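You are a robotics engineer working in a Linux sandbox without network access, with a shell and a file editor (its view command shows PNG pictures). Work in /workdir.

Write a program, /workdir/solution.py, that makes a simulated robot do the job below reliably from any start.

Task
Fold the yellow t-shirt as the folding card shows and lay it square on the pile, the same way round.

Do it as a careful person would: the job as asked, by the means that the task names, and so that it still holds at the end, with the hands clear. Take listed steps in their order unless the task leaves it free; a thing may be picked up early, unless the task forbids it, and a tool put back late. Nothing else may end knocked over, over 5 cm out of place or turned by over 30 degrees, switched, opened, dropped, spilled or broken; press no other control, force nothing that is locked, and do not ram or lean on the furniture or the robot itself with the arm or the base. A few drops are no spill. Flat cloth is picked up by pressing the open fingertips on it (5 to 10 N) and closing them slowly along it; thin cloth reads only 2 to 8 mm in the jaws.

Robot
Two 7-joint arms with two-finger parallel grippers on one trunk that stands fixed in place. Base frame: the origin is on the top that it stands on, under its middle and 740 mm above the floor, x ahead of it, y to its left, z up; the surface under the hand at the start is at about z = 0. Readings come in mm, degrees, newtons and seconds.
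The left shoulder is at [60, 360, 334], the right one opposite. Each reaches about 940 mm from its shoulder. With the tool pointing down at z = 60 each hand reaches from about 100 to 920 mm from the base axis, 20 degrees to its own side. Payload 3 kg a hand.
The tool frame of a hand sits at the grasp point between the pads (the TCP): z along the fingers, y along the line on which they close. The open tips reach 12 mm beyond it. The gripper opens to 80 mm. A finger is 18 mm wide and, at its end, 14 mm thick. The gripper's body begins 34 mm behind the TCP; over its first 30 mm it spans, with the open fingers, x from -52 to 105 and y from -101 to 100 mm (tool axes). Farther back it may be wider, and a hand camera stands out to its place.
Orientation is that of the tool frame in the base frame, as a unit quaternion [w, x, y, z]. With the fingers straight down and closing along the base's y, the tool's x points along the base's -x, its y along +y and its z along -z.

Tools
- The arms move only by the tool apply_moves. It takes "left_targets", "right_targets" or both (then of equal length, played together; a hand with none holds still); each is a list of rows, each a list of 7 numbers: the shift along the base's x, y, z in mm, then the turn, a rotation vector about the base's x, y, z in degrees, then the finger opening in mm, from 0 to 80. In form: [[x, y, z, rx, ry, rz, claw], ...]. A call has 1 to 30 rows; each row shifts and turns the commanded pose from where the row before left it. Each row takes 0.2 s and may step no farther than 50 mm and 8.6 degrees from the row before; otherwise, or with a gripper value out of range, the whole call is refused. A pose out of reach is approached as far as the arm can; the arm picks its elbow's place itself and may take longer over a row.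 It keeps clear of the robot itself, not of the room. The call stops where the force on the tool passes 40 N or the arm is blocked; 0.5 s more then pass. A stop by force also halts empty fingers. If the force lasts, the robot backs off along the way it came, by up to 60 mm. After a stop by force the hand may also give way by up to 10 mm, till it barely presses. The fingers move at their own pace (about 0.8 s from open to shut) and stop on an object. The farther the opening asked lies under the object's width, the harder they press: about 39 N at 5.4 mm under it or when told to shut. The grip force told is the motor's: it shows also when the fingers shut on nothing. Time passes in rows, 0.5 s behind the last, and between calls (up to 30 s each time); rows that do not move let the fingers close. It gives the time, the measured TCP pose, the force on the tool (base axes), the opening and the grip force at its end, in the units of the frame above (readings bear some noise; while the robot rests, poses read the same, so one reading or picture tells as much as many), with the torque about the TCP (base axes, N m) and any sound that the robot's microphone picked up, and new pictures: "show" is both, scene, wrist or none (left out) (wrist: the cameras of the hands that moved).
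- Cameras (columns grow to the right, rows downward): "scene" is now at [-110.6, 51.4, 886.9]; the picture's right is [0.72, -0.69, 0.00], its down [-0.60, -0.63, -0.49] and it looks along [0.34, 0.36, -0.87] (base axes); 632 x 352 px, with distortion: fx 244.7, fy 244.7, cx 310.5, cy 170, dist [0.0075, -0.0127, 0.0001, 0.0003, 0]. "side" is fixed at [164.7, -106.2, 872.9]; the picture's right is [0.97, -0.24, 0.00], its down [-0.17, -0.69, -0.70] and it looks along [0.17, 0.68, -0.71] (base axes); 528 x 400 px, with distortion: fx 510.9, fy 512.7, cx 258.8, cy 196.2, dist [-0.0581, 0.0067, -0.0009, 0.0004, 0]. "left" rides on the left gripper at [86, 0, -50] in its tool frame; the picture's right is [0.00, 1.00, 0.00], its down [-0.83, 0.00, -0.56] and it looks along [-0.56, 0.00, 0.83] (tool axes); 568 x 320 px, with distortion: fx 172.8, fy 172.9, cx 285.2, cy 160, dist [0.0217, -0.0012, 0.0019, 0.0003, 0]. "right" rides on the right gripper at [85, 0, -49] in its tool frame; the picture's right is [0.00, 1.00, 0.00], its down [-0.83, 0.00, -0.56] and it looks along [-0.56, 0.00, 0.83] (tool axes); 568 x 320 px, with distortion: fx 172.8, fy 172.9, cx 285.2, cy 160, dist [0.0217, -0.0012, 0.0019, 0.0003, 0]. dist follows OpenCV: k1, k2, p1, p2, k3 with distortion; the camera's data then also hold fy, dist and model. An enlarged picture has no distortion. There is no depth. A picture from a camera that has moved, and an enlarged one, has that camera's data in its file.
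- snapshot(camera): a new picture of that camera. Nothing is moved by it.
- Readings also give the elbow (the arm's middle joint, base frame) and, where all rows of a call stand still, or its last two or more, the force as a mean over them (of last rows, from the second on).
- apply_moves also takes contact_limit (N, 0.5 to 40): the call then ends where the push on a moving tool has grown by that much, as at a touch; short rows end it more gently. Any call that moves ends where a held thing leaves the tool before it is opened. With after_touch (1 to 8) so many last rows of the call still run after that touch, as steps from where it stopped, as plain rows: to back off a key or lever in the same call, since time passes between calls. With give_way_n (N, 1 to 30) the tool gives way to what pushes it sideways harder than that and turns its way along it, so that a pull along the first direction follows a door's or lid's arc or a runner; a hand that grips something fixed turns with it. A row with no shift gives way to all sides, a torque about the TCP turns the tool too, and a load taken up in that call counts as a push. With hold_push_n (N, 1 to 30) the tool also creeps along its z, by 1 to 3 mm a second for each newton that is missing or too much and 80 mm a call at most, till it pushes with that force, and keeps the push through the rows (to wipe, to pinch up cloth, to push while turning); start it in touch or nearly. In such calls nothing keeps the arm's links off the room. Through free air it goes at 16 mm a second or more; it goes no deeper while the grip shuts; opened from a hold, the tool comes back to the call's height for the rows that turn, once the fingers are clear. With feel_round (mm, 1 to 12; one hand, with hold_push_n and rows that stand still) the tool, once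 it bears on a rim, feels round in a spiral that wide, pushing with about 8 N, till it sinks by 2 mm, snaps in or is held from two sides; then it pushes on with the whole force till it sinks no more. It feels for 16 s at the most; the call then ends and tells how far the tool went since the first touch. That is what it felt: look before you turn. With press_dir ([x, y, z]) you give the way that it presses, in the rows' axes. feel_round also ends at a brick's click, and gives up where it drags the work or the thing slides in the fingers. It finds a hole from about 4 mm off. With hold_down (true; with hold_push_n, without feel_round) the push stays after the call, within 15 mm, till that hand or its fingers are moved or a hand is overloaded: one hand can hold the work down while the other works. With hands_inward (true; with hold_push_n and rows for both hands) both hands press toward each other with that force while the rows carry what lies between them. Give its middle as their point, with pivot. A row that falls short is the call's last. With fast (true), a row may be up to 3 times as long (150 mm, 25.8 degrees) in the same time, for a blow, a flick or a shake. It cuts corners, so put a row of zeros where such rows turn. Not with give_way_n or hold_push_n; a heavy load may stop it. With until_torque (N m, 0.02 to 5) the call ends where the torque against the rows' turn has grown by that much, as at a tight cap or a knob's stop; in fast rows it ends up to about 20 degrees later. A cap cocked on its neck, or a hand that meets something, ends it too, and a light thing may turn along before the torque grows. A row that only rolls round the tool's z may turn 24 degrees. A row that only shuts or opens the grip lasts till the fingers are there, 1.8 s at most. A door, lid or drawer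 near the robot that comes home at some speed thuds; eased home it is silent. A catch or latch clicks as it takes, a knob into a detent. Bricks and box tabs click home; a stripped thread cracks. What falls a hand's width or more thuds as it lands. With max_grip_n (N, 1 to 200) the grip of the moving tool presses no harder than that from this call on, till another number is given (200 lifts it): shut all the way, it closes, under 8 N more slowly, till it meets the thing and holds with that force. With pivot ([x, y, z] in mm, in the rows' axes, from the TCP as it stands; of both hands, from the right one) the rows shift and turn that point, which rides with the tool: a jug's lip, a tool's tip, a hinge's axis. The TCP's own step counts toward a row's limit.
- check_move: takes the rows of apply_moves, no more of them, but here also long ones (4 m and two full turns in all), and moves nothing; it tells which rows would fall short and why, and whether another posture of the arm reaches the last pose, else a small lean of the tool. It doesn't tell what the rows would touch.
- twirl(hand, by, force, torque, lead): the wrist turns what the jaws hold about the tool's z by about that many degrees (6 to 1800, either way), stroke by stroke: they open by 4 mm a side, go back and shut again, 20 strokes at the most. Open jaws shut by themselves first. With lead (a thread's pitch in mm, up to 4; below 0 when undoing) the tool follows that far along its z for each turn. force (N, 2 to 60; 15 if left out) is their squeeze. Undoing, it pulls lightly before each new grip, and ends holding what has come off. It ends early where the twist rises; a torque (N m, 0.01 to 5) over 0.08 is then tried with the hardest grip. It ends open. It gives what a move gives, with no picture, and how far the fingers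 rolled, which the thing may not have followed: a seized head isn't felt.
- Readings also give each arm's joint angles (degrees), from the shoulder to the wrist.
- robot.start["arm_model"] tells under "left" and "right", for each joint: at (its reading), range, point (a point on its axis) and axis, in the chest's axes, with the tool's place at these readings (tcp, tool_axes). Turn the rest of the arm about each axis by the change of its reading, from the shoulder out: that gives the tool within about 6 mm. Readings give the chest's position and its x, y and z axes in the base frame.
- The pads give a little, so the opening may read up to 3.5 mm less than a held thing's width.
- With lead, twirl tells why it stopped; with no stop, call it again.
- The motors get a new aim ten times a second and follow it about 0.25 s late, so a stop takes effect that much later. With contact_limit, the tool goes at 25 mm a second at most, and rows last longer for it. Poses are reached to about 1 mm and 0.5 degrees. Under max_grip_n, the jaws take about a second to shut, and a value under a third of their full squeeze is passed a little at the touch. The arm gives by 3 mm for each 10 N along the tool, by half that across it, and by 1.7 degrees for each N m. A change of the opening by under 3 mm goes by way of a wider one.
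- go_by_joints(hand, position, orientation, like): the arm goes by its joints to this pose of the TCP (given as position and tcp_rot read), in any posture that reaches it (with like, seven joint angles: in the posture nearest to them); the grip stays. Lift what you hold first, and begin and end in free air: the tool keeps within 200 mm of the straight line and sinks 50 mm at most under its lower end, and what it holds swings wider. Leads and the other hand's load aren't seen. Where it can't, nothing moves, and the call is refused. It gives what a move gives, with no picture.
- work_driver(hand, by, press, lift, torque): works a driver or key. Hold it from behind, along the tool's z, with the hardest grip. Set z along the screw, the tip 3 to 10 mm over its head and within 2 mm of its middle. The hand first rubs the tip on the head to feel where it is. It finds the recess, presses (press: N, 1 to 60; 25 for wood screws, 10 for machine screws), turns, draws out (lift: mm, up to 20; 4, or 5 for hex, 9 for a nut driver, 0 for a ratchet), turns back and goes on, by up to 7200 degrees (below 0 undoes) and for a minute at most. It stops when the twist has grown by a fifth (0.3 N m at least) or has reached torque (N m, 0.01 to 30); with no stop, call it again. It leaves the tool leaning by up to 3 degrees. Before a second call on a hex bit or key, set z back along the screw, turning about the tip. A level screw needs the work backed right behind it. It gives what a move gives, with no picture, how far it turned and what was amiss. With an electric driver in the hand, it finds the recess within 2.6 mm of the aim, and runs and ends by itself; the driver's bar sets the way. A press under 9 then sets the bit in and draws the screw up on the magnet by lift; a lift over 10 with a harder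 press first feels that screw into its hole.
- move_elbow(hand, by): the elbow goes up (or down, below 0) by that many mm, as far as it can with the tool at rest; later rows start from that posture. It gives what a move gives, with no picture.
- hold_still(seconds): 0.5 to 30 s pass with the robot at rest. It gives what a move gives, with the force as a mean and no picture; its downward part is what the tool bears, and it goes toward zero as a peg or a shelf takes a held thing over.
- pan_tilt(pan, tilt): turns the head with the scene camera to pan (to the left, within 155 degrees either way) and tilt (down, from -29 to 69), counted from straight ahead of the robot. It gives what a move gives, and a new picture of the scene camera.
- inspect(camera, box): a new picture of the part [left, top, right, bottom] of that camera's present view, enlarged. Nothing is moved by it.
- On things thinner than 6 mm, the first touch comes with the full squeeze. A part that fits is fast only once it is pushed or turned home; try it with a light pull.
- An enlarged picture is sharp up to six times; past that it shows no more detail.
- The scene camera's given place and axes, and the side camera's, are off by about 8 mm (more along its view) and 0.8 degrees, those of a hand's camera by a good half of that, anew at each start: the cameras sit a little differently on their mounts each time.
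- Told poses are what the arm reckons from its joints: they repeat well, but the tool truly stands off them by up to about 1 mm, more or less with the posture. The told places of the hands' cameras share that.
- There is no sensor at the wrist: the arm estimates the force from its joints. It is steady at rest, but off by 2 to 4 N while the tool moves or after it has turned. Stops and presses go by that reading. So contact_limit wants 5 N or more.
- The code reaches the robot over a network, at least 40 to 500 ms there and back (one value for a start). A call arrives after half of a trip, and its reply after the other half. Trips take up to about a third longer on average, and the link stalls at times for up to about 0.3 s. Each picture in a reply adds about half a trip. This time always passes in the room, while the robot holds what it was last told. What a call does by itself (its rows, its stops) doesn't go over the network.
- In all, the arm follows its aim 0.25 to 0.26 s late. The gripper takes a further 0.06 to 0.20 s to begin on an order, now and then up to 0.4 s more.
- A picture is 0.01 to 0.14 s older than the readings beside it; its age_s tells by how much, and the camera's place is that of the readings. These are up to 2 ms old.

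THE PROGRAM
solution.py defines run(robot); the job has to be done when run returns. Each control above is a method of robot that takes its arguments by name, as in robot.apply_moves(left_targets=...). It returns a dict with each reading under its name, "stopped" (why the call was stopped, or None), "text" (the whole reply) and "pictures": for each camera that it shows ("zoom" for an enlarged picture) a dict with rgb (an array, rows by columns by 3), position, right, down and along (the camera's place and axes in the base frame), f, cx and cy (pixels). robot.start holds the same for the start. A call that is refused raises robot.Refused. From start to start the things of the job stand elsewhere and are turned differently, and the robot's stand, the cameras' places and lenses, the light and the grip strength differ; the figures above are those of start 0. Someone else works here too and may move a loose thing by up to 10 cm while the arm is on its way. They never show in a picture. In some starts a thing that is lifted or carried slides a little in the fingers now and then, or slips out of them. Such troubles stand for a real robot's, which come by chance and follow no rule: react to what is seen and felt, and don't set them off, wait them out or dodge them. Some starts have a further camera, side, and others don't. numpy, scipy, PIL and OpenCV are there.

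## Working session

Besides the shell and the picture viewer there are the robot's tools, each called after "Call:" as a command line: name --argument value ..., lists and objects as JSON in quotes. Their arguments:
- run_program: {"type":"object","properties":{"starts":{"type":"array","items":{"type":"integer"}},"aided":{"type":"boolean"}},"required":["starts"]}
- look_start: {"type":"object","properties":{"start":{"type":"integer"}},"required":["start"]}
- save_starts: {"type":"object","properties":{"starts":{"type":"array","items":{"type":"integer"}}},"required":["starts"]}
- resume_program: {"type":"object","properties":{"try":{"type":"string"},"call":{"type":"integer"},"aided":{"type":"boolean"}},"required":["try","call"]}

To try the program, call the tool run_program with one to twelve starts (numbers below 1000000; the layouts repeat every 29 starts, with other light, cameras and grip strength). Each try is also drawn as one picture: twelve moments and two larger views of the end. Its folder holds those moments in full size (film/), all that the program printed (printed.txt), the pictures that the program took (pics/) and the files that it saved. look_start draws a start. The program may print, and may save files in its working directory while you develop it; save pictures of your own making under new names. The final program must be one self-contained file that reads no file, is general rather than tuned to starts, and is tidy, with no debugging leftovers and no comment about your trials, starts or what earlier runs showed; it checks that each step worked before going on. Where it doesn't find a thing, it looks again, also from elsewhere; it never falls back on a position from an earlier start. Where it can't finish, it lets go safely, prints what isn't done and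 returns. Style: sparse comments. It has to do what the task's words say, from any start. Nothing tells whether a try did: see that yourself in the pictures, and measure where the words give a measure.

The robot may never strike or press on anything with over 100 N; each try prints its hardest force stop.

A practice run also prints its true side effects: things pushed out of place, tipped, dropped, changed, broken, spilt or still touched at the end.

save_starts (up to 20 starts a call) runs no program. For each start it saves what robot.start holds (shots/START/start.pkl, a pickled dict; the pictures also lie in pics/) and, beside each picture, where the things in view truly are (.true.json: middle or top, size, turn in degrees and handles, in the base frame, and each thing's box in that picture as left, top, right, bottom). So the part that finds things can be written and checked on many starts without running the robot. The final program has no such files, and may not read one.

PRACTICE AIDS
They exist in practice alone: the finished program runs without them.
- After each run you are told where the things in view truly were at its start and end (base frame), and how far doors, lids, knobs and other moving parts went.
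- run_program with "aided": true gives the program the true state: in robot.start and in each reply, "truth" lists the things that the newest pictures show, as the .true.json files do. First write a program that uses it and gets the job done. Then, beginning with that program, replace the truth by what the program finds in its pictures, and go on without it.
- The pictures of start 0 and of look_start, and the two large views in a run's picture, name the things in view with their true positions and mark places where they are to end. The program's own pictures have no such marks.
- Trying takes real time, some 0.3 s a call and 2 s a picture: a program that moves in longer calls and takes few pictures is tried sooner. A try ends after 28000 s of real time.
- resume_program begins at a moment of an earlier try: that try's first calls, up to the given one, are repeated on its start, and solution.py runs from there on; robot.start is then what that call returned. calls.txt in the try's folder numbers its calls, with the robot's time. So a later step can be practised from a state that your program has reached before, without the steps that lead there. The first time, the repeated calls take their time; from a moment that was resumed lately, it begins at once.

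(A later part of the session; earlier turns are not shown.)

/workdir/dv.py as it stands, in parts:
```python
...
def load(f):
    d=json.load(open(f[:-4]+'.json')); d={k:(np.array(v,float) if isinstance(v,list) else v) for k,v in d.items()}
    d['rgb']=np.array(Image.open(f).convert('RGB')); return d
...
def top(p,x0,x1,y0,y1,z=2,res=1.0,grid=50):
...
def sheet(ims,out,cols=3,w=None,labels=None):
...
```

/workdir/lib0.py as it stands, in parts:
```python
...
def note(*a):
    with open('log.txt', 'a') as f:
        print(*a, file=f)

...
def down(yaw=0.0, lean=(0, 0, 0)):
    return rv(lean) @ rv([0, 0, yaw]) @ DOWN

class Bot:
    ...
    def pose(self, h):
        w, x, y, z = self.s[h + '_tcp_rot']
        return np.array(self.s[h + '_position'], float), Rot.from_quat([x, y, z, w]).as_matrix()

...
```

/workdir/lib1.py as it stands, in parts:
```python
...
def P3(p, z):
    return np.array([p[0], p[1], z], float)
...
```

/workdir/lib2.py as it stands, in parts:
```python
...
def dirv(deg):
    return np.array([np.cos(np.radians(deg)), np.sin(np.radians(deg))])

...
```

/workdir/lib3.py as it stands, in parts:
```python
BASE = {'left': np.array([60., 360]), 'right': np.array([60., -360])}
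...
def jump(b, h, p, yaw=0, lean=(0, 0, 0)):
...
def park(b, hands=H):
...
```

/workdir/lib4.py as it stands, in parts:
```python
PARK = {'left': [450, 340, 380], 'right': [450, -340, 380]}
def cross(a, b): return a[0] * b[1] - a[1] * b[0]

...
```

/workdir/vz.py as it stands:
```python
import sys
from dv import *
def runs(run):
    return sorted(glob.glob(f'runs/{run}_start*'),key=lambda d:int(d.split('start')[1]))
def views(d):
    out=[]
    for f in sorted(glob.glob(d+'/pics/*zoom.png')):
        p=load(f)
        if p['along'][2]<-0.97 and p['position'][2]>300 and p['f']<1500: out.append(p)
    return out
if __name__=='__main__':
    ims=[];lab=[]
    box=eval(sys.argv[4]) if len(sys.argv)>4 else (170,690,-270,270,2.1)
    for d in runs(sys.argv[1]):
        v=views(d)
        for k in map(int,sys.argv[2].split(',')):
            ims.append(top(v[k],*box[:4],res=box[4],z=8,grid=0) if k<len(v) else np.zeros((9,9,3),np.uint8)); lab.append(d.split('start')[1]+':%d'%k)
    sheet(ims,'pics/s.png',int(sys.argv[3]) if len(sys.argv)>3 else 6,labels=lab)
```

```bash
cd /workdir && cat > kin.py <<'EOF'
import numpy as np, pickle
from scipy.spatial.transform import Rotation as Rot
S={'left':1,'right':-1}
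OFF=np.array([[0,0,0],[0,0,0],[0,0,316.],[82.5,0,0],[-82.5,0,384],[0,0,0],[-88,0,107]])
AX=[2,1,2,1,2,1,2]
LO=np.array([-164,-99,-164,6,-164,-33,-209.]); HI=np.array([164,99,164,174,164,179,119.])
def rot(ax,a):
    c,s=np.cos(a),np.sin(a)
    return np.array([[c,-s,0],[s,c,0],[0,0,1]]) if ax==2 else np.array([[c,0,s],[0,1,0],[-s,0,c]])
def fk(h,q):
    p=np.array([60,360.*S[h],334]); R=np.eye(3); P=[];A=[]
    for i in range(7):
        p=p+R@OFF[i]; s=-S[h] if AX[i]==2 else 1
        P.append(p); A.append(R[:,AX[i]]*s); R=R@rot(AX[i],np.radians(q[i])*s)
    return p+R[:,2]*100,R,np.array(P),np.array(A)
def jac(p,P,A,w):
    return np.vstack([np.cross(A,p-P).T/1000,A.T*w])
def step(h,q,pg,Rg,W=np.ones(7),it=4):
    for k in range(it):
        p,R,P,A=fk(h,q)
        e=np.r_[(pg-p)/1000,Rot.from_matrix(Rg@R.T).as_rotvec()*.3]
        J=jac(p,P,A,.3)*W
        q=q+np.degrees(W*(J.T@np.linalg.solve(J@J.T+1e-5*np.eye(6),e)))
    return q
if __name__=='__main__':
    np.set_printoptions(precision=1,suppress=True,linewidth=200)
    E=[]
    for s in (9,1,21):
        for d in pickle.load(open(f'runs/025_start{s}/D.pkl','rb')):
            if d[1]!='move' or d[9]: continue
            h,_,q0,q1,p0,R0,p1,R1,el,_=d
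            p,R,P,A=fk(h,q1)
            w=Rot.from_matrix(R1@R0.T).as_rotvec(); q=np.array(q0)
            for f in np.arange(1,11)/10: q=step(h,q,p0+(p1-p0)*f,Rot.from_rotvec(w*f).as_matrix()@R0,it=2)
            n=np.linalg.svd(jac(p,P,A,1))[2][-1]; n*=np.sign(n[2])
            E.append((np.linalg.norm(p-p1),np.linalg.norm(P[3]-el),(np.array(q1)-q)@n))
            if s==1: print(h[0],np.array(q1),round(E[-1][2],1),n*10, np.array(q1)-q0)
    E=np.array(E); print(E[:,:2].max(0),np.percentile(np.abs(E[:,2]),[50,90,100]))
EOF
python kin.py
```

```text
l [  8.5 -22.    2.2 137.    3.8  69.6  -4.4] -0.0 [-7.  -0.1  6.4 -0.   2.4  0.2 -2.1] [ 5.8  7.7  1.9 -4.   3.6  0.9 -7.2]
l [ 13.2 -13.2   4.1 131.2   7.5  70.3 -12.2] 0.0 [-7.1 -0.1  6.7 -0.   1.5  0.2 -1.3] [ 4.7  8.8  1.9 -5.8  3.7  0.7 -7.8]
l [ 16.8  -2.6   6.7 122.5   9.4  73.3 -19.6] 0.0 [-7.1 -0.   7.  -0.   0.3  0.  -0.2] [ 3.6 10.6  2.6 -8.7  1.9  3.  -7.4]
l [ 24.8  -1.3  14.6 120.8  -1.5  85.2 -57. ] 0.3 [-7.1 -0.   7.   0.   0.1 -0.  -0.1] [  8.    1.3   7.9  -1.7 -10.9  11.9 -37.4]
l [ 34.   -2.1  23.8 123.1 -12.6  86.5 -93. ] 0.3 [-7.1 -0.1  7.   0.   0.2 -0.1 -0.2] [  9.2  -0.8   9.2   2.3 -11.1   1.3 -36. ]
l [  43.1   -7.4   30.6  130.1  -19.5   75.8 -131.9] 0.1 [-7.1 -0.6  6.9  0.1  0.9 -0.3 -0.8] [  9.1  -5.3   6.8   7.   -6.9 -10.7 -38.9]
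l [  36.5  -18.6   20.4  135.4  -11.8   82.4 -134.7] -0.2 [-7.1 -0.9  6.5  0.1  1.8 -0.5 -1.8] [ -6.6 -11.2 -10.2   5.3   7.7   6.6  -2.8]
l [  28.3  -22.2   10.2  133.9  -11.1   90.4 -136.1] -0.4 [-7.2 -0.5  6.4  0.1  1.8 -0.5 -2.1] [ -8.2  -3.6 -10.2  -1.5   0.7   8.   -1.4]
l [  19.3  -17.7    0.4  124.7  -11.9   99.  -136.6] -0.4 [-7.3 -0.   6.5  0.1  1.3 -0.4 -1.7] [-9.   4.5 -9.8 -9.2 -0.8  8.6 -0.5]
l [ 68.9 -49.8 -51.9 130.2 -23.1 106.5 -76.5] 0.9 [-5.5  5.2  2.4  0.5  3.  -2.4 -4.8] [-25.7  -8.7   5.9   8.3   9.2  -6.2  32. ]
l [ 43.2 -60.2 -48.3 139.3 -19.5  96.9 -49.4] -0.1 [-5.3  5.   2.3  0.4  3.6 -2.1 -5. ] [-25.7 -10.4   3.6   9.1   3.6  -9.6  27.1]
l [ 18.4 -68.2 -47.  147.7 -20.1  84.3 -25.1] -0.2 [-4.9  4.7  2.3  0.4  4.4 -2.1 -4.9] [-24.8  -8.    1.3   8.4  -0.6 -12.6  24.3]
l [ 23.6 -73.1 -29.1 157.8 -12.3  92.2 -22.4] 0.7 [-6.   3.1  3.4  0.3  3.8 -1.3 -5.2] [ 5.2 -4.9 17.9 10.1  7.8  7.9  2.7]
l [ 39.4 -65.5 -12.9 158.9   0.5  92.9 -17.4] -0.2 [-6.4  1.3  4.4 -0.   3.5  0.1 -5. ] [15.8  7.6 16.2  1.1 12.8  0.7  5. ]
l [ 54.8 -42.6  -1.4 148.8  10.6  89.2 -15.9] -0.4 [-6.9  0.2  5.5 -0.2  2.9  0.8 -3.6] [ 15.4  22.9  11.5 -10.1  10.1  -3.7   1.5]
l [ 45.7 -27.7  -5.7 139.4  14.4  81.6  -3.7] 1.1 [-7.   0.4  6.1 -0.2  2.4  0.8 -2.5] [-9.1 14.9 -4.3 -9.4  3.8 -7.6 12.2]
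l [ 40.4 -13.8  -8.1 128.4  20.9  74.9  10.7] 1.0 [-7.2  0.3  6.6 -0.1  1.5  0.6 -1.3] [ -5.3  13.9  -2.4 -11.    6.5  -6.7  14.4]
l [ 36.9  -0.6  -9.3 116.2  27.7  68.   28.8] 1.1 [-7.1  0.   7.1 -0.   0.1  0.  -0.1] [ -3.5  13.2  -1.2 -12.2   6.8  -6.9  18.1]
l [ 33.7  -0.2 -11.2 112.6  17.6  74.8 -14.2] 1.1 [-7.1  0.   7.1 -0.   0.   0.  -0. ] [ -3.3   0.5  -1.9  -3.8 -10.1   7.  -42.9]
l [ 31.1  -2.7 -13.  114.6   9.   72.  -56.9] 0.9 [-7.1  0.1  7.  -0.   0.3  0.  -0.3] [ -2.6  -2.5  -1.8   2.   -8.6  -2.8 -42.7]
l [  28.9   -6.5  -16.3  119.3    4.4   63.6 -101.4] 0.9 [-7.2  0.2  6.9 -0.   0.9  0.1 -0.7] [ -2.2  -3.8  -3.3   4.7  -4.6  -8.4 -44.5]
l [ 27.2 -15.9 -18.6 129.9  -3.4  60.8 -65.1] -6.1 [-7.   0.6  6.5  0.   2.2 -0.1 -1.7] [-1.7 -9.4 -2.3 10.6 -7.8 -2.8 36.3]
l [ 18.  -22.7 -15.1 137.   -8.   61.7 -33. ] 0.5 [-6.9  0.7  6.2  0.1  2.9 -0.4 -2.3] [-9.2 -6.8  3.5  7.1 -4.6  0.9 32.1]
l [  7.9 -26.9 -11.9 141.3 -10.6  65.   -4.1] 0.5 [-6.8  0.6  6.1  0.1  3.1 -0.5 -2.6] [-10.1  -4.2   3.2   4.3  -2.6   3.3  28.9]
l [ 21.2 -18.8  -9.4 131.7 -11.8  74.9 -43.3] 0.7 [-7.1  0.4  6.4  0.1  2.  -0.4 -1.8] [ 13.3   8.1   2.5  -9.6  -1.2   9.9 -39.2]
l [ 30.5  -9.6  -5.3 121.4 -15.4  80.3 -83.4] 0.9 [-7.2  0.1  6.8  0.1  1.  -0.3 -0.9] [  9.3   9.2   4.1 -10.3  -3.6   5.4 -40.1]
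l [  36.4   -1.1   -0.6  111.6  -19.7   80.5 -126.2] 0.9 [-7.1 -0.   7.   0.   0.1 -0.  -0.1] [  5.9   8.5   4.7  -9.8  -4.3   0.2 -42.8]
l [  29.9   -1.9   -5.8  111.6  -12.2   84.8 -102.2] 0.8 [-7.1  0.   7.   0.   0.2 -0.  -0.2] [-6.5 -0.7 -5.2 -0.1  7.5  4.5 23.6]
l [ 23.   -2.4 -11.5 112.   -4.   85.5 -81.2] 0.7 [-7.1  0.1  7.   0.   0.3 -0.  -0.2] [-6.9 -0.5 -5.7  0.4  8.2  0.7 21. ]
l [ 16.   -2.6 -17.3 112.9   4.2  82.6 -60.3] 0.7 [-7.1  0.1  7.  -0.   0.3  0.  -0.3] [-7.  -0.2 -5.8  0.9  8.2 -2.9 20.9]
l [ 21.2  -6.6 -11.1 117.5   0.9  85.1 -62.7] 0.5 [-7.2  0.2  6.9 -0.   0.7  0.  -0.6] [ 5.2 -4.   6.2  4.6 -3.3  2.5 -2.4]
l [ 26.6  -7.   -4.9 118.   -0.1  88.9 -65.3] 0.5 [-7.2  0.1  6.9  0.   0.7 -0.  -0.7] [ 5.4 -0.4  6.2  0.5 -1.   3.8 -2.6]
l [ 32.2  -4.5   1.5 115.5  -1.3  92.8 -67.8] 0.5 [-7.2 -0.   7.   0.   0.4 -0.  -0.4] [ 5.6  2.5  6.4 -2.5 -1.2  3.9 -2.5]
r [  0.2 -32.4   3.4 142.3  -3.5  70.7  12.4] -0.0 [-6.8 -0.2  5.8  0.   3.3 -0.2 -3. ] [-2.7 -2.5  3.3  1.1 -3.4  2.1  9.4]
r [ -2.3 -34.4   6.6 142.9  -6.3  73.3  21.1] -0.0 [-6.8 -0.5  5.7  0.1  3.3 -0.4 -3.1] [-2.5 -2.   3.2  0.6 -2.8  2.6  8.7]
r [ -4.7 -36.2   9.7 143.4  -8.8  76.3  29. ] 0.0 [-6.8 -0.7  5.6  0.1  3.3 -0.6 -3.2] [-2.4 -1.8  3.1  0.5 -2.5  3.   7.9]
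r [  7.4 -39.5  16.5 145.8  -0.1  86.4  23.9] 0.0 [-6.8 -1.3  5.5  0.   3.  -0.  -3.6] [12.1 -3.3  6.8  2.4  8.7 10.1 -5.1]
r [ 18.3 -32.8  24.2 141.9   9.6  92.2  21. ] -0.3 [-6.9 -1.6  5.8 -0.1  2.4  0.6 -3.1] [10.9  6.7  7.7 -3.9  9.7  5.8 -2.9]
r [ 26.4 -18.9  33.  132.6  16.2  93.3  18.9] -0.4 [-7.1 -1.5  6.4 -0.1  1.6  0.7 -2. ] [ 8.1 13.9  8.8 -9.3  6.6  1.1 -2.1]
r [ 30.3 -23.3  23.  138.2   7.4  77.6 -31. ] -0.3 [-6.9 -1.1  6.3 -0.1  2.4  0.4 -2.3] [  3.9  -4.4 -10.    5.6  -8.8 -15.7 -49.9]
r [ 35.2 -23.8   7.3 142.9   9.2  60.7 -84.6] -0.2 [-6.8 -0.3  6.3 -0.1  2.9  0.4 -2.4] [  4.9  -0.5 -15.7   4.7   1.8 -16.9 -53.6]
r [  41.6  -15.1  -11.6  136.2   21.9   59.7 -146.2] 0.0 [-7.   0.4  6.6 -0.1  2.   0.6 -1.5] [  6.4   8.7 -18.9  -6.7  12.7  -1.  -61.6]
r [  97.9  -27.6  -63.7  131.5  -15.9   66.2 -100.9] 0.9 [-4.9  4.5  3.7  0.3  4.9 -1.3 -4. ] [-3.9 12.3  1.8 -5.   1.2  7.9 14.7]
r [ 99.  -14.5 -67.6 125.1 -13.2  74.7 -89.4] -1.1 [-6.2  3.7  5.1  0.2  3.5 -0.8 -3. ] [ 1.1 13.1 -3.9 -6.4  2.7  8.5 11.5]
r [ 96.5  10.1 -72.9 116.9  -0.2  83.7 -87.3] 0.8 [-5.6 -3.2  6.6 -0.  -2.8  0.   2.5] [-2.5 24.6 -5.3 -8.2 13.   9.   2.1]
r [ 95.4 -24.3 -59.7 127.1 -22.3  79.5 -68.8] 0.8 [-6.   4.1  4.4  0.3  3.8 -1.6 -3.3] [ -1.1 -34.4  13.2  10.2 -22.1  -4.2  18.5]
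r [ 89.3 -38.7 -48.4 134.9 -26.6  74.2 -66.1] 1.1 [-5.7  3.9  3.9  0.4  4.3 -2.2 -3.7] [ -6.1 -14.4  11.3   7.8  -4.3  -5.3   2.7]
r [ 87.8 -50.4 -41.3 141.6 -29.7  68.1 -65.2] -0.9 [-5.5  3.6  3.4  0.5  4.8 -2.5 -4. ] [ -1.5 -11.7   7.1   6.7  -3.1  -6.1   0.9]
r [ 88.3 -40.9 -40.9 140.5 -32.8  69.7 -64.1] 0.8 [-6.   3.2  4.2  0.5  4.2 -2.5 -3.5] [ 0.5  9.5  0.4 -1.1 -3.1  1.6  1.1]
r [ 90.5 -31.3 -41.4 138.9 -36.   71.7 -62.2] -1.1 [-6.4  2.8  5.1  0.4  3.4 -2.3 -2.8] [ 2.2  9.6 -0.5 -1.6 -3.2  2.   1.9]
r [ 91.7 -20.2 -41.4 137.  -37.6  72.4 -61.4] 1.0 [-6.8  2.   6.1  0.3  2.4 -1.7 -1.9] [ 1.2 11.1  0.  -1.9 -1.6  0.7  0.8]
r [ 73.8 -14.4 -26.8 133.1 -25.2  76.6 -38.7] 1.9 [-7.1  0.9  6.6  0.2  1.6 -0.8 -1.4] [-4.5  3.   2.5 -4.4  8.2  6.9 26.1]
r [ 69.  -14.  -25.4 131.1 -17.6  80.2 -13.5] 1.8 [-7.1  0.8  6.6  0.1  1.5 -0.5 -1.4] [-4.8  0.4  1.4 -2.   7.6  3.6 25.2]
r [ 65.8 -17.  -26.5 132.3 -11.   79.6  13.1] -1.7 [-7.1  1.   6.5  0.1  1.8 -0.4 -1.8] [-3.2 -3.  -1.1  1.2  6.6 -0.6 26.6]
r [ 69.  -28.6 -31.7 137.5 -15.6  81.3 -20.8] -0.6 [-6.8  2.   5.7  0.2  2.8 -0.9 -2.8] [  3.2 -11.6  -5.2   5.2  -4.6   1.7 -33.9]
r [ 73.1 -40.1 -37.9 139.5 -19.2  86.9 -53. ] -0.1 [-6.4  3.1  4.7  0.3  3.4 -1.6 -3.8] [  4.1 -11.5  -6.2   2.   -3.6   5.6 -32.2]
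r [ 77.9 -51.  -43.1 138.8 -22.6  96.1 -83.1] 0.3 [-5.9  4.2  3.4  0.4  3.3 -2.2 -4.4] [  4.8 -10.9  -5.2  -0.7  -3.4   9.2 -30.1]
r [ 64.4 -41.2 -48.  132.1 -16.7  89.8 -52.3] 0.1 [-5.9  4.2  3.7  0.3  3.7 -1.5 -4.2] [-13.5   9.8  -4.9  -6.7   5.9  -6.3  30.8]
r [ 54.7 -30.6 -51.8 126.  -10.3  80.6 -20.4] -0.6 [-6.1  3.9  4.2  0.2  4.  -0.8 -3.7] [-9.7 10.6 -3.8 -6.1  6.4 -9.2 31.9]
r [ 46.3 -16.5 -53.2 118.7  -2.9  71.3  14.7] 1.2 [-6.8  2.6  5.6  0.   3.2 -0.1 -2.5] [-8.4 14.1 -1.4 -7.3  7.4 -9.3 35.1]
r [ 63.  -33.8 -43.4 132.4 -14.5  76.5  91.9] -0.5 [-6.3  3.2  4.6  0.2  3.9 -1.1 -3.6] [-10.5   6.5  25.8  15.   13.5  -1.2  57.8]
r [-15.3 -31.8  42.3 131.6  33.5  85.  118.7] 106.7 [-6.6 -3.   4.8 -0.4  3.2  2.3 -2.9] [-78.3   2.   85.7  -0.8  48.    8.5  26.8]
[1. 1.] [  0.5   1.3 106.7]
```

```bash
cd /workdir && python - <<'EOF'
from vz import *
ims=[];lab=[]
for s in (215,273,302,331):
    v=views(f'runs/024_start{s}')
    for k,c,z in ((-3,(450,-15),20),(-2,(430,120),20),(-1,(342,416),65)):
        ims.append(top(v[k],c[0]-190,c[0]+190,c[1]-190,c[1]+190,res=1.15,z=z,grid=0)); lab.append(f'{s}:{k}')
sheet(ims,'pics/s.png',6,labels=lab)
import json
for s in range(29):
    th={}
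    for f in glob.glob(f'shots/{s}/pics/*.true.json'):
        for t in json.load(open(f))['things']: th[t['name']]=t
    cy=th['yellow t-shirt']['centre'][1]
    f=lambda n:(int(th[n]['centre'][0]),int(th[n]['centre'][1]-cy),round(th[n].get('yaw',0))) if n in th else None
    print(s,th['yellow t-shirt']['centre'][:2],f('folded red t-shirt'),f('folding card'),f('exhaust fan'),f('leaflet'))
print(th['leaflet'],th['exhaust fan'],th['yellow t-shirt'])
EOF
```

```text
0 [436.0, 451.0] None None (350, -411, -90) (689, -501, -90)
1 [436.0, 301.0] (249, 294, -64) (657, 454, -91) (350, -411, -90) (689, -501, -90)
2 [436.0, 1.0] (343, 392, -120) (676, 371, -86) (350, -411, -90) (689, -501, -90)
3 [436.0, -100.0] (273, 323, -96) (657, 432, -94) (350, -410, -90) (689, -500, -90)
4 [436.0, 100.0] (292, 353, -64) (662, 448, -88) (350, -410, -90) (689, -500, -90)
5 [436.0, 0.0] None (672, 443, -90) (350, -410, -90) (689, -500, -90)
6 [436.0, 201.0] (250, 324, -88) (651, 445, -93) (350, -411, -90) (689, -501, -90)
7 [402.0, 426.0] None None (300, -386, -90) (639, -476, -90)
8 [436.0, 0.0] (422, 392, -78) (684, 407, -92) (350, -410, -90) (689, -500, -90)
9 [436.0, 300.0] (209, 310, -78) (665, 431, -99) (350, -410, -90) (689, -500, -90)
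10 [436.0, 0.0] (335, 371, -100) (664, 400, -98) (350, -410, -90) (689, -500, -90)
11 [436.0, 1.0] (347, 391, -94) (665, 417, -89) (350, -411, -90) (689, -501, -90)
12 [436.0, 0.0] (342, 416, -102) (642, 457, -88) (350, -410, -90) (689, -500, -90)
13 [436.0, 0.0] (351, 371, -88) (668, 418, -96) (350, -410, -90) (689, -500, -90)
14 [436.0, 200.0] (241, 347, -85) (689, 335, -90) (350, -410, -90) None
15 [436.0, 1.0] (386, 388, -69) (682, 400, -92) (350, -411, -90) (689, -501, -90)
16 [436.0, 1.0] (340, 372, -72) (645, 438, -87) (350, -411, -90) (689, -501, -90)
17 [436.0, -99.0] None (627, 448, -85) (350, -411, -90) (689, -501, -90)
18 [436.0, 201.0] (258, 362, -89) (657, 404, -86) (350, -411, -90) (689, -501, -90)
19 [436.0, 201.0] (214, 354, -90) (652, 420, -87) (350, -411, -90) (689, -501, -90)
20 [436.0, 200.0] (223, 365, -96) (656, 425, -85) (350, -410, -90) (689, -500, -90)
21 [436.0, 300.0] (260, 301, -119) (649, 438, -94) (350, -410, -90) (689, -500, -90)
22 [436.0, 0.0] (341, 397, -67) (652, 431, -81) (350, -410, -90) (689, -500, -90)
23 [436.0, 1.0] (346, 414, -72) (668, 446, -96) (350, -411, -90) (689, -501, -90)
24 [436.0, 0.0] None (600, 441, -87) (350, -410, -90) (689, -500, -90)
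25 [436.0, 100.0] (298, 384, -116) (586, 450, -91) (350, -410, -90) (689, -500, -90)
26 [436.0, -99.0] None (638, 436, -95) (350, -411, -90) (689, -501, -90)
27 [452.0, 175.0] (263, 336, -95) (630, 469, -99) (350, -385, -90) None
28 [436.0, 201.0] (263, 350, -118) (676, 397, -85) (350, -411, -90) (689, -501, -90)
{'name': 'leaflet', 'centre': [689.0, -300.0, 133.0], 'size': [420.0, 193.0, 265.0], 'yaw': -90.0, 'tilt': 0, 'foot_top_z': [0.0, 265.0], 'box': [-13, 173, 114, 311]} {'name': 'exhaust fan', 'centre': [350.0, -210.0, 37.0], 'size': [210.0, 210.0, 73.0], 'yaw': -90.0, 'tilt': 0, 'foot_top_z': [0.0, 73.0], 'box': [-10, 108, 0, 117]} {'name': 'yellow t-shirt', 'centre': [436.0, 201.0, 2.0], 'corners': [[193.0, 350.0, 2.0], [217.0, 18.0, 2.0], [568.0, -43.0, 3.0], [533.0, 460.0, 3.0]], 'top_z': 8.0, 'own_corners': [[193.0, 350.0, 2.0], [217.0, 18.0, 2.0], [568.0, -43.0, 3.0], [533.0, 460.0, 3.0]], 'lies_open': 1.0, 'neck': [638.0, 215.0, 2.0], 'box': [-12, -6, 294, 194]}
```

View /workdir/pics/s.png

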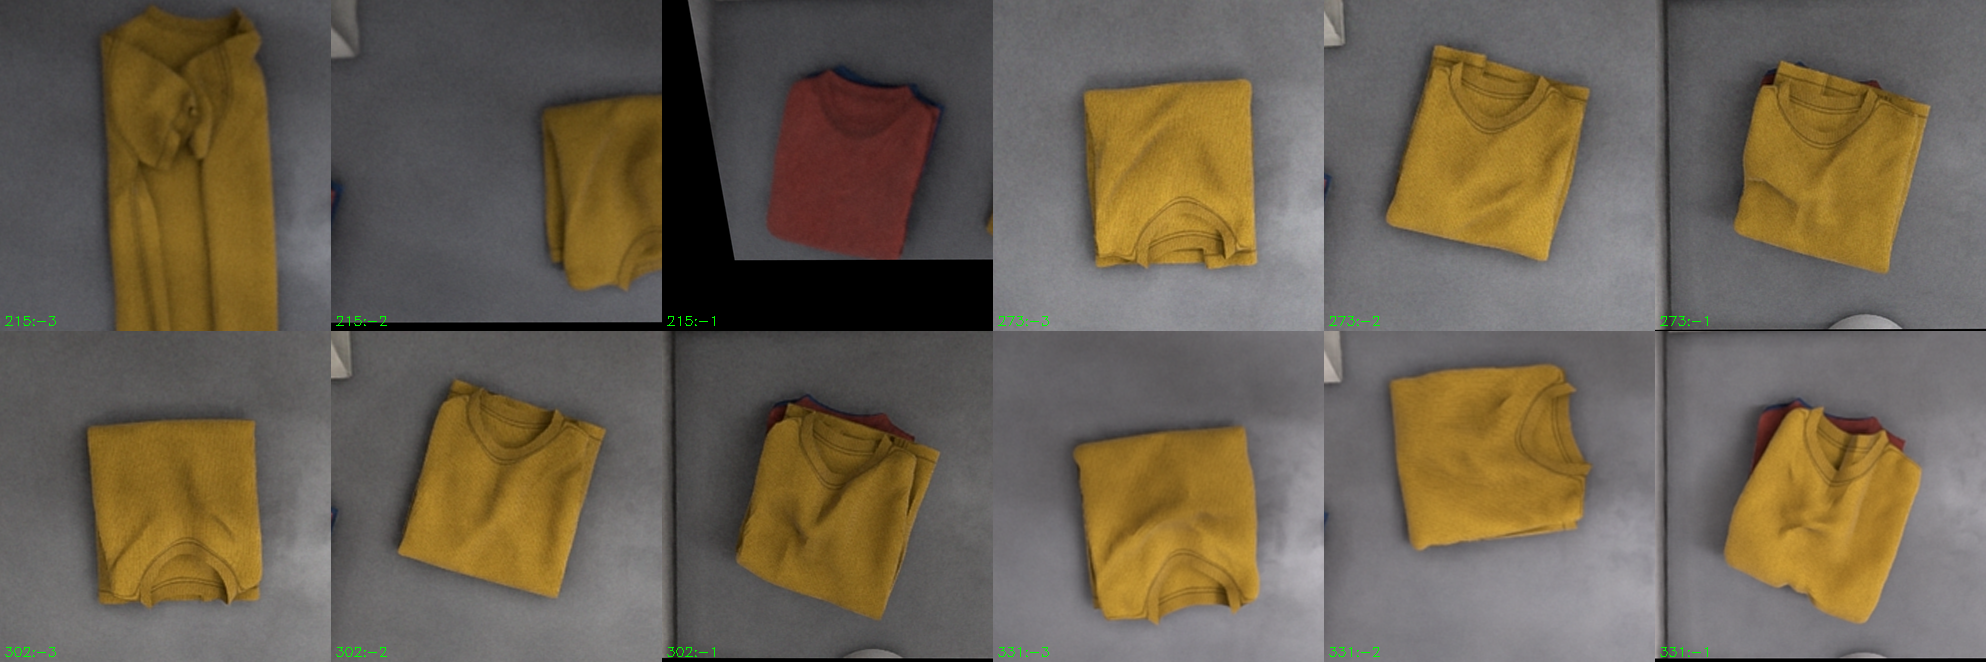

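```bash
cd /workdir && grep -l "held thing" runs/*/log.txt runs/*/calls.txt runs/*/printed.txt 2>/dev/null | head -40; echo; grep -h "held thing" runs/02[0-4]*/log.txt | cut -c1-250 | head; ls runs/024_start302; cat runs/024_start302/printed.txt | cut -c1-400 | tail -12; head -c 1500 runs/024_start302/calls.txt; grep -ih "moved by\|someone\|disturb" runs/*/printed.txt | sort | uniq -c | head
```

```text
runs/015_start186/log.txt
runs/020_start302/log.txt
runs/023_start302/log.txt

   !! 65.3 ['stopped in row 2 (right hand): the held thing left the tool; the commanded pose is now the measured one'] [-25.0, 364.1, 649.0] [246.0, -98.0, 391.1]
   !! 73.2 ['stopped in row 4 (right hand): the held thing left the tool; the commanded pose is now the measured one'] [315.1, 294.0, 527.0] [332.9, -380.1, 512.0]
calls.txt
film
film.png
log.txt
pics
printed.txt
solution.py
1 1.1 s apply_moves
2 3.2 s go_by_joints
3 5.3 s go_by_joints
4 9.3 s apply_moves
5 11.7 s apply_moves
6 13.3 s apply_moves
7 15.2 s apply_moves
8 19.2 s apply_moves
9 26.0 s apply_moves
10 27.8 s apply_moves
11 29.3 s apply_moves
12 33.1 s apply_moves
13 35.7 s go_by_joints
14 37.1 s apply_moves
15 37.5 s inspect
16 38.0 s inspect
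17 42.2 s apply_moves
18 44.1 s apply_moves
19 45.8 s apply_moves
20 47.7 s apply_moves
21 51.5 s apply_moves
22 53.4 s apply_moves
23 54.8 s apply_moves
24 58.6 s apply_moves
25 61.2 s go_by_joints
26 61.5 s inspect
27 62.0 s inspect
28 65.8 s apply_moves
29 68.5 s apply_moves
30 70.2 s apply_moves
31 72.5 s apply_moves
32 78.7 s apply_moves
33 80.6 s apply_moves
34 82.0 s apply_moves
35 85.6 s apply_moves
36 88.3 s go_by_joints
37 89.5 s apply_moves
38 89.8 s inspect
39 90.3 s inspect
40 95.3 s go_by_joints
41 97.0 s apply_moves
42 98.7 s apply_moves
43 104.3 s apply_moves
44 105.6 s apply_moves
45 108.0 s apply_moves
46 110.8 s go_by_joints
47 111.1 s inspect
48 111.6 s inspect
49 114.7 s go_by_joints
50 116.9 s apply_moves
51 118.5 s apply_moves
52 121.7 s apply_moves
53 127.9 s apply_moves
54 128.2 s inspect
55 130.2 s apply_moves
56 131.4 s apply_moves
57 133.1 s apply_moves
58 135.8 s go_by_joints
59 136.2 s inspect
60 136.7 s inspect
```

```bash
cd /workdir && cat runs/023_start302/log.txt | cut -c1-260; grep -h '!!' runs/0[12]*/log.txt | sed 's/[0-9.-]\+/N/g' | cut -c1-200 | sort | uniq -c | sort -rn | head -20
```

```text
0.8 0.5 425 mid
  shut [14.7, 14.6] [5.3, 3.3]
flipped 38.7 [[211, -114, 6], [209, 107, 2], [522, 192, 1], [545, -2, 8]] [643.0, -30.0, 2.0] 39.0
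  axis 6.5 len 451 side [272. 268. 259.] tip 331 339 collar 92 133 fold [ 0. -1.  7.]
  shut [14.1, 14.7] [3.5, 4.4]
strip 62.4 [[212, -114, 7], [225, -51, 17], [557, -71, 24], [545, -1, 10]] [643.0, -26.0, 2.0] 43.0
  width [178. 181. 183. 180. 170.] top 43.0
  shut [15.8, 16.2] [6.8, 6.8]
   !! 73.2 ['stopped in row 4 (right hand): the held thing left the tool; the commanded pose is now the measured one'] [315.1, 294.0, 527.0] [332.9, -380.1, 512.0]
halved 84.1 [[219, -116, 7], [230, -52, 17], [566, -70, 23], [550, 3, 6]] [642.0, -18.0, 2.0] 39.0
top 39.0
  ang 7
  box 394 180 [445. -45.]
  shut [21.4] [3.7]
spun 113.5 [[564, 26, 7], [509, -9, 15], [481, 164, 16], [460, 145, 4]] [532.0, 210.0, 2.0] 58.0
top 58.0
  ang 43
  box 247 225 [474.  99.]
  shut [30.7] [8.8]
   !! 126.6 ["left hand out of reach, approached as far as the arm can: row 15 (row 15: the arm would meet the robot's body; short by 8.0 mm and 0.0 degrees)"] [-86.1, 99.9, 466.9] [-10.2, -205.9, 612.8]
   !! 127.7 ["left hand out of reach, approached as far as the arm can: row 1 (row 1: the arm would meet the robot's body; short by 14.0 mm and 0.0 degrees)"] [-86.1, 99.9, 466.9] [-10.2, -205.9, 612.8]
placed 134.0 [[360, 165, 5], [293, 157, 12], [334, 276, 26], [292, 276, 9]] [392.0, 233.0, 3.0] 86.0
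top 86.0
  ang 15
  box 162 185 [322. 276.]
  pressed: t=141.8 wall=500 p=[322.7, 276.6, 69.6] F=[0.7, 1.5, 2.6] gap=80.1 g=0.2 stop=None
nudged 149.4 [[360, 165, 5], [293, 157, 12], [333, 275, 25], [292, 276, 9]] [391.0, 233.0, 3.0] 79.0
  ang 15
  box 162 185 [323. 276.]
top 79.0
     70    !! N ["left hand out of reach, approached as far as the arm can: row N (row N: the arm would meet the robot's body; short by N mm and N degrees)"] [N, N, N] [N, N, N]
     40    !! N ["right hand out of reach, approached as far as the arm can: row N (row N: the arm would meet the robot's body; short by N mm and N degrees)"] [N, N, N] [N, N, N]
     36    !! N ['stopped in row N (left hand): the arm was blocked (forearm on something outside); the commanded pose is now the measured one'] [N, N, N] [N, N, N]
     25    !! N ['left hand out of reach, approached as far as the arm can: row N (row N: the arm would meet the other arm; short by N mm and N degrees)'] [N, N, N] [N, N, N]
     21    !! N ['right hand out of reach, approached as far as the arm can: row N (row N: the arm would meet the other arm; short by N mm and N degrees)'] [N, N, N] [N, N, N]
     13    !! N ['right hand out of reach, approached as far as the arm can: row N (row N: joint N, N at its end (N is at the shoulder); short by N mm and N degrees)'] [N, N, N] [N, N, N]
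      7    !! N ['right hand out of reach, approached as far as the arm can: row N (row N: joint N at its end (N is at the shoulder); short by N mm and N degrees)'] [N, N, N] [N, N, N]
      6    !! N ['left hand out of reach, approached as far as the arm can: row N (row N: joint N at its end (N is at the shoulder); short by N mm and N degrees)'] [N, N, N] [N, N, N]
      5    !!refused left it found no way there; nothing moved
      5    !! N ['left hand out of reach, approached as far as the arm can: row N (row N: joint N, N at its end (N is at the shoulder); short by N mm and N degrees)'] [N, N, N] [N, N, N]
      5    !! N ["left hand out of reach, approached as far as the arm can: row N (row N: the arm would meet the robot's body; short by N mm and N degrees)", "right hand out of reach, approached as far as the
      4    !! N ['stopped in row N (right hand): the force on the tool passed its limit at N N (the readings are from after the stop) (hand on the other arm); the commanded pose is now the measured one'] [N, 
      4    !! N ['stopped in row N (left hand): the force on the tool passed its limit at N N (the readings are from after the stop); the commanded pose is now the measured one'] [N, N, N] [N, N, N]
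      4    !! N ['stopped in row N (left hand): the force on the tool passed its limit at N N (the readings are from after the stop) (hand on the other arm); the commanded pose is now the measured one'] [N, N
      4    !! N ['stopped in row N (left hand): the arm was blocked; the commanded pose is now the measured one'] [N, N, N] [N, N, N]
      4    !! N ['stopped in row N (left hand): the arm was blocked (forearm on something outside); the commanded pose is now the measured one']
      2    !!jump left stopped (left hand): the arm was blocked (forearm on something outside); the commanded pose is now t [N, N, N]
      2    !! N ['stopped in row N (right hand): the held thing left the tool; the commanded pose is now the measured one'] [N, N, N] [N, N, N]
      2    !! N ['stopped in row N (right hand): the arm was blocked; the commanded pose is now the measured one'] [N, N, N] [N, N, N]
      2    !! N ['stopped in row N (right hand): the arm was blocked (hand on something outside); the commanded pose is now the measured one'] [N, N, N] [N, N, N]
```

```bash
cd /workdir && cat > k2.py <<'EOF'

import re
def probe(b, h, poses):
    p, R = b.pose(h); rows = []
    for q, Q in poses:
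        rows.append([*map(float, q - p), *map(float, Rot.from_matrix(Q @ R.T).as_rotvec(degrees=True)), 40.]); p, R = q, Q
    t = b.r.check_move(**{h + '_targets': rows})['text']
    m = re.search(r'\(row (\d+): (.*?); short by ([\d.]+)', t)
    if not m: return 'ok'
    why = m[2].replace("the arm would meet the ", '').replace(' at its end (1 is at the shoulder)', '').replace('joint ', 'j').replace("robot's ", '')
    return (f'{100 + float(m[3]):.0f}' if int(m[1]) == len(rows) else f'row{m[1]}') + ':' + why
def run(robot):
    b = Bot(robot)
    park(b); jump(b, 'left', [400, 620, 400], 30); jump(b, 'right', [400, -100, 350], 60)
    for z in (20, 70, 170):
        for az in (-90, -60, -35):
            out = []
            for yaw in (0, 45, 90, 135, 180):
                out.append(probe(b, 'right', [(np.array([400., -50, 300]), down((yaw + 60) / 2)), (P3(BASE['left'] + dirv(az) * 330, z), down(yaw)), (P3(BASE['left'] + dirv(az) * 100, z), down(yaw))]))
            note('R', z, az, out)
    jump(b, 'right', PARK['right']); jump(b, 'left', [430, 360, 350], -60)
    for z in (20, 72, 140):
        for lean in (0, 15, 30, 40):
            out = []
            for yaw in (45, 0, -45, -90, -135, -180):
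                out.append(probe(b, 'left', [(np.array([450., 360, 300]), down((yaw - 60) / 2)), (np.array([420., 360, z]), down(yaw, [0, lean, 0])), (np.array([160., 360, z]), down(yaw, [0, lean, 0]))]))
            note('L', z, lean, out)
    for x in (20, -60, -140):
        note('pole', x, [probe(b, 'left', [(np.array([400., 0, z]), down(-60)), (np.array([x - 100., 0, z]), down(-60))]) for z in (30, 200, 400)])
    b.r.pan_tilt(pan=90, tilt=69); b.r.snapshot(camera='right')
    jump(b, 'right', [420, 0, 400], 0, [0, 45, 0]); b.r.snapshot(camera='right')
EOF
cat lib0.py ids.py lib1.py lib2.py lib3.py lib4.py lib5.py k2.py > solution.py
```

```text
(no output)
```

Call:
run_program --starts '[9]'

```text
start 9: the program crashed; ended at 59 s after 134 calls; force stops 0; side effects: none; picture: runs/026_start9/film.png
truly, at the start (base frame, mm): yellow t-shirt middle [436.0, 300.0, 2.0], its own corners (two of the hem, then the upper outer ends) [[193.0, 450.0, 2.0], [217.0, 118.0, 2.0], [568.0, 57.0, 3.0], [533.0, 560.0, 3.0]], the middle of its top edge [639.0, 315.0, 2.0], 100% lying open; folded red t-shirt middle [209.0, 610.0, 31.0], turned -78.0 degrees; folded blue t-shirt middle [220.0, 623.0, 10.0], turned -81.0 degrees; folding card middle [665.0, 731.0, 107.0], turned -99.0 degrees; small wire guard middle [350.0, -110.0, 77.0], turned -90.0 degrees; leaflet middle [689.0, -200.0, 133.0], turned -90.0 degrees; black thumb nut middle [436.0, -196.0, 70.0], turned -90.0 degrees; cracked propeller middle [350.0, -110.0, 40.0], turned -70.0 degrees; exhaust fan middle [350.0, -110.0, 37.0], turned -90.0 degrees
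truly, at the end (base frame, mm): yellow t-shirt middle [436.0, 300.0, 2.0], its own corners (two of the hem, then the upper outer ends) [[193.0, 450.0, 2.0], [217.0, 118.0, 2.0], [568.0, 57.0, 3.0], [533.0, 560.0, 3.0]], the middle of its top edge [639.0, 315.0, 2.0], 100% lying open; black thumb nut middle [436.0, -196.0, 70.0], turned -90.0 degrees; scrap tray middle [472.0, -350.0, 13.0], turned -90.0 degrees; small wire guard middle [350.0, -110.0, 77.0], turned -90.0 degrees; leaflet middle [689.0, -200.0, 133.0], turned -90.0 degrees; spinner nut middle [350.0, -110.0, 61.0], turned -90.0 degrees; new propeller middle [270.0, -335.0, 13.0], turned -93.0 degrees; cracked propeller middle [350.0, -110.0, 40.0], turned -70.0 degrees; exhaust fan middle [350.0, -110.0, 37.0], turned -90.0 degrees
Traceback (most recent call last):
  File "solution.py", line 587, in run
    b.r.pan_tilt(pan=90, tilt=69); b.r.snapshot(camera='right')
    ~~~~~~~~~~~~^^^^^^^^^^^^^^^^^
Refused: no such method
```

```bash
cd /workdir && cat runs/026_start9/log.txt
```

```text
R 20 -90 ['row2:body', 'row2:body', 'row2:body', 'row2:body', 'row2:body']
R 20 -60 ['192:body', '204:body', '159:other arm', '160:other arm', '195:body']
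R 20 -35 ['186:body', '205:body', '186:body', '159:body', '163:body']
R 70 -90 ['row2:body', 'row2:body', 'row2:body', 'row2:body', '204:body']
R 70 -60 ['192:other arm', '204:body', '189:other arm', '189:other arm', '195:other arm']
R 70 -35 ['186:body', '205:body', '186:body', '179:other arm', '179:other arm']
R 170 -90 ['row2:body', '318:body', 'row2:body', '330:body', '295:body']
R 170 -60 ['196:other arm', '208:other arm', '198:other arm', '198:other arm', '216:other arm']
R 170 -35 ['201:other arm', '203:other arm', '203:other arm', '191:other arm', '191:other arm']
L 20 0 ['173:body', '211:body', '169:body', '206:body', '160:body', '154:body']
L 20 15 ['173:j4', '191:body', '173:j4', '188:body', '172:j4', '206:j4, 7']
L 20 30 ['138:body', '162:body', '142:body', '168:body', '138:body', '163:j4']
L 20 40 ['137:body', '145:body', '141:body', '151:body', '137:body', '119:j4']
L 72 0 ['246:j4', '247:j4', '247:j4', '246:j4', '246:j4', '293:j4']
L 72 15 ['203:j4', '204:body', '204:body', '203:body', '202:body', '240:j4']
L 72 30 ['149:body', '150:body', '150:body', '165:body', '147:body', '166:j4, 7']
L 72 40 ['143:j4', '111:body', '144:j4', '151:body', '142:j4', '141:j4']
L 140 0 ['267:body', '267:body', '267:body', '279:body', '277:body', '276:body']
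L 140 15 ['215:body', '216:body', '216:body', '219:body', '218:body', '218:body']
L 140 30 ['161:body', '162:body', '161:body', '160:body', '158:body', '158:body']
L 140 40 ['127:body', '126:body', '131:body', '124:body', '127:body', '120:body']
pole 20 ['289:body', '230:body', '181:body']
pole -60 ['368:body', '310:body', '260:body']
pole -140 ['449:body', '395:body', '343:body']
```

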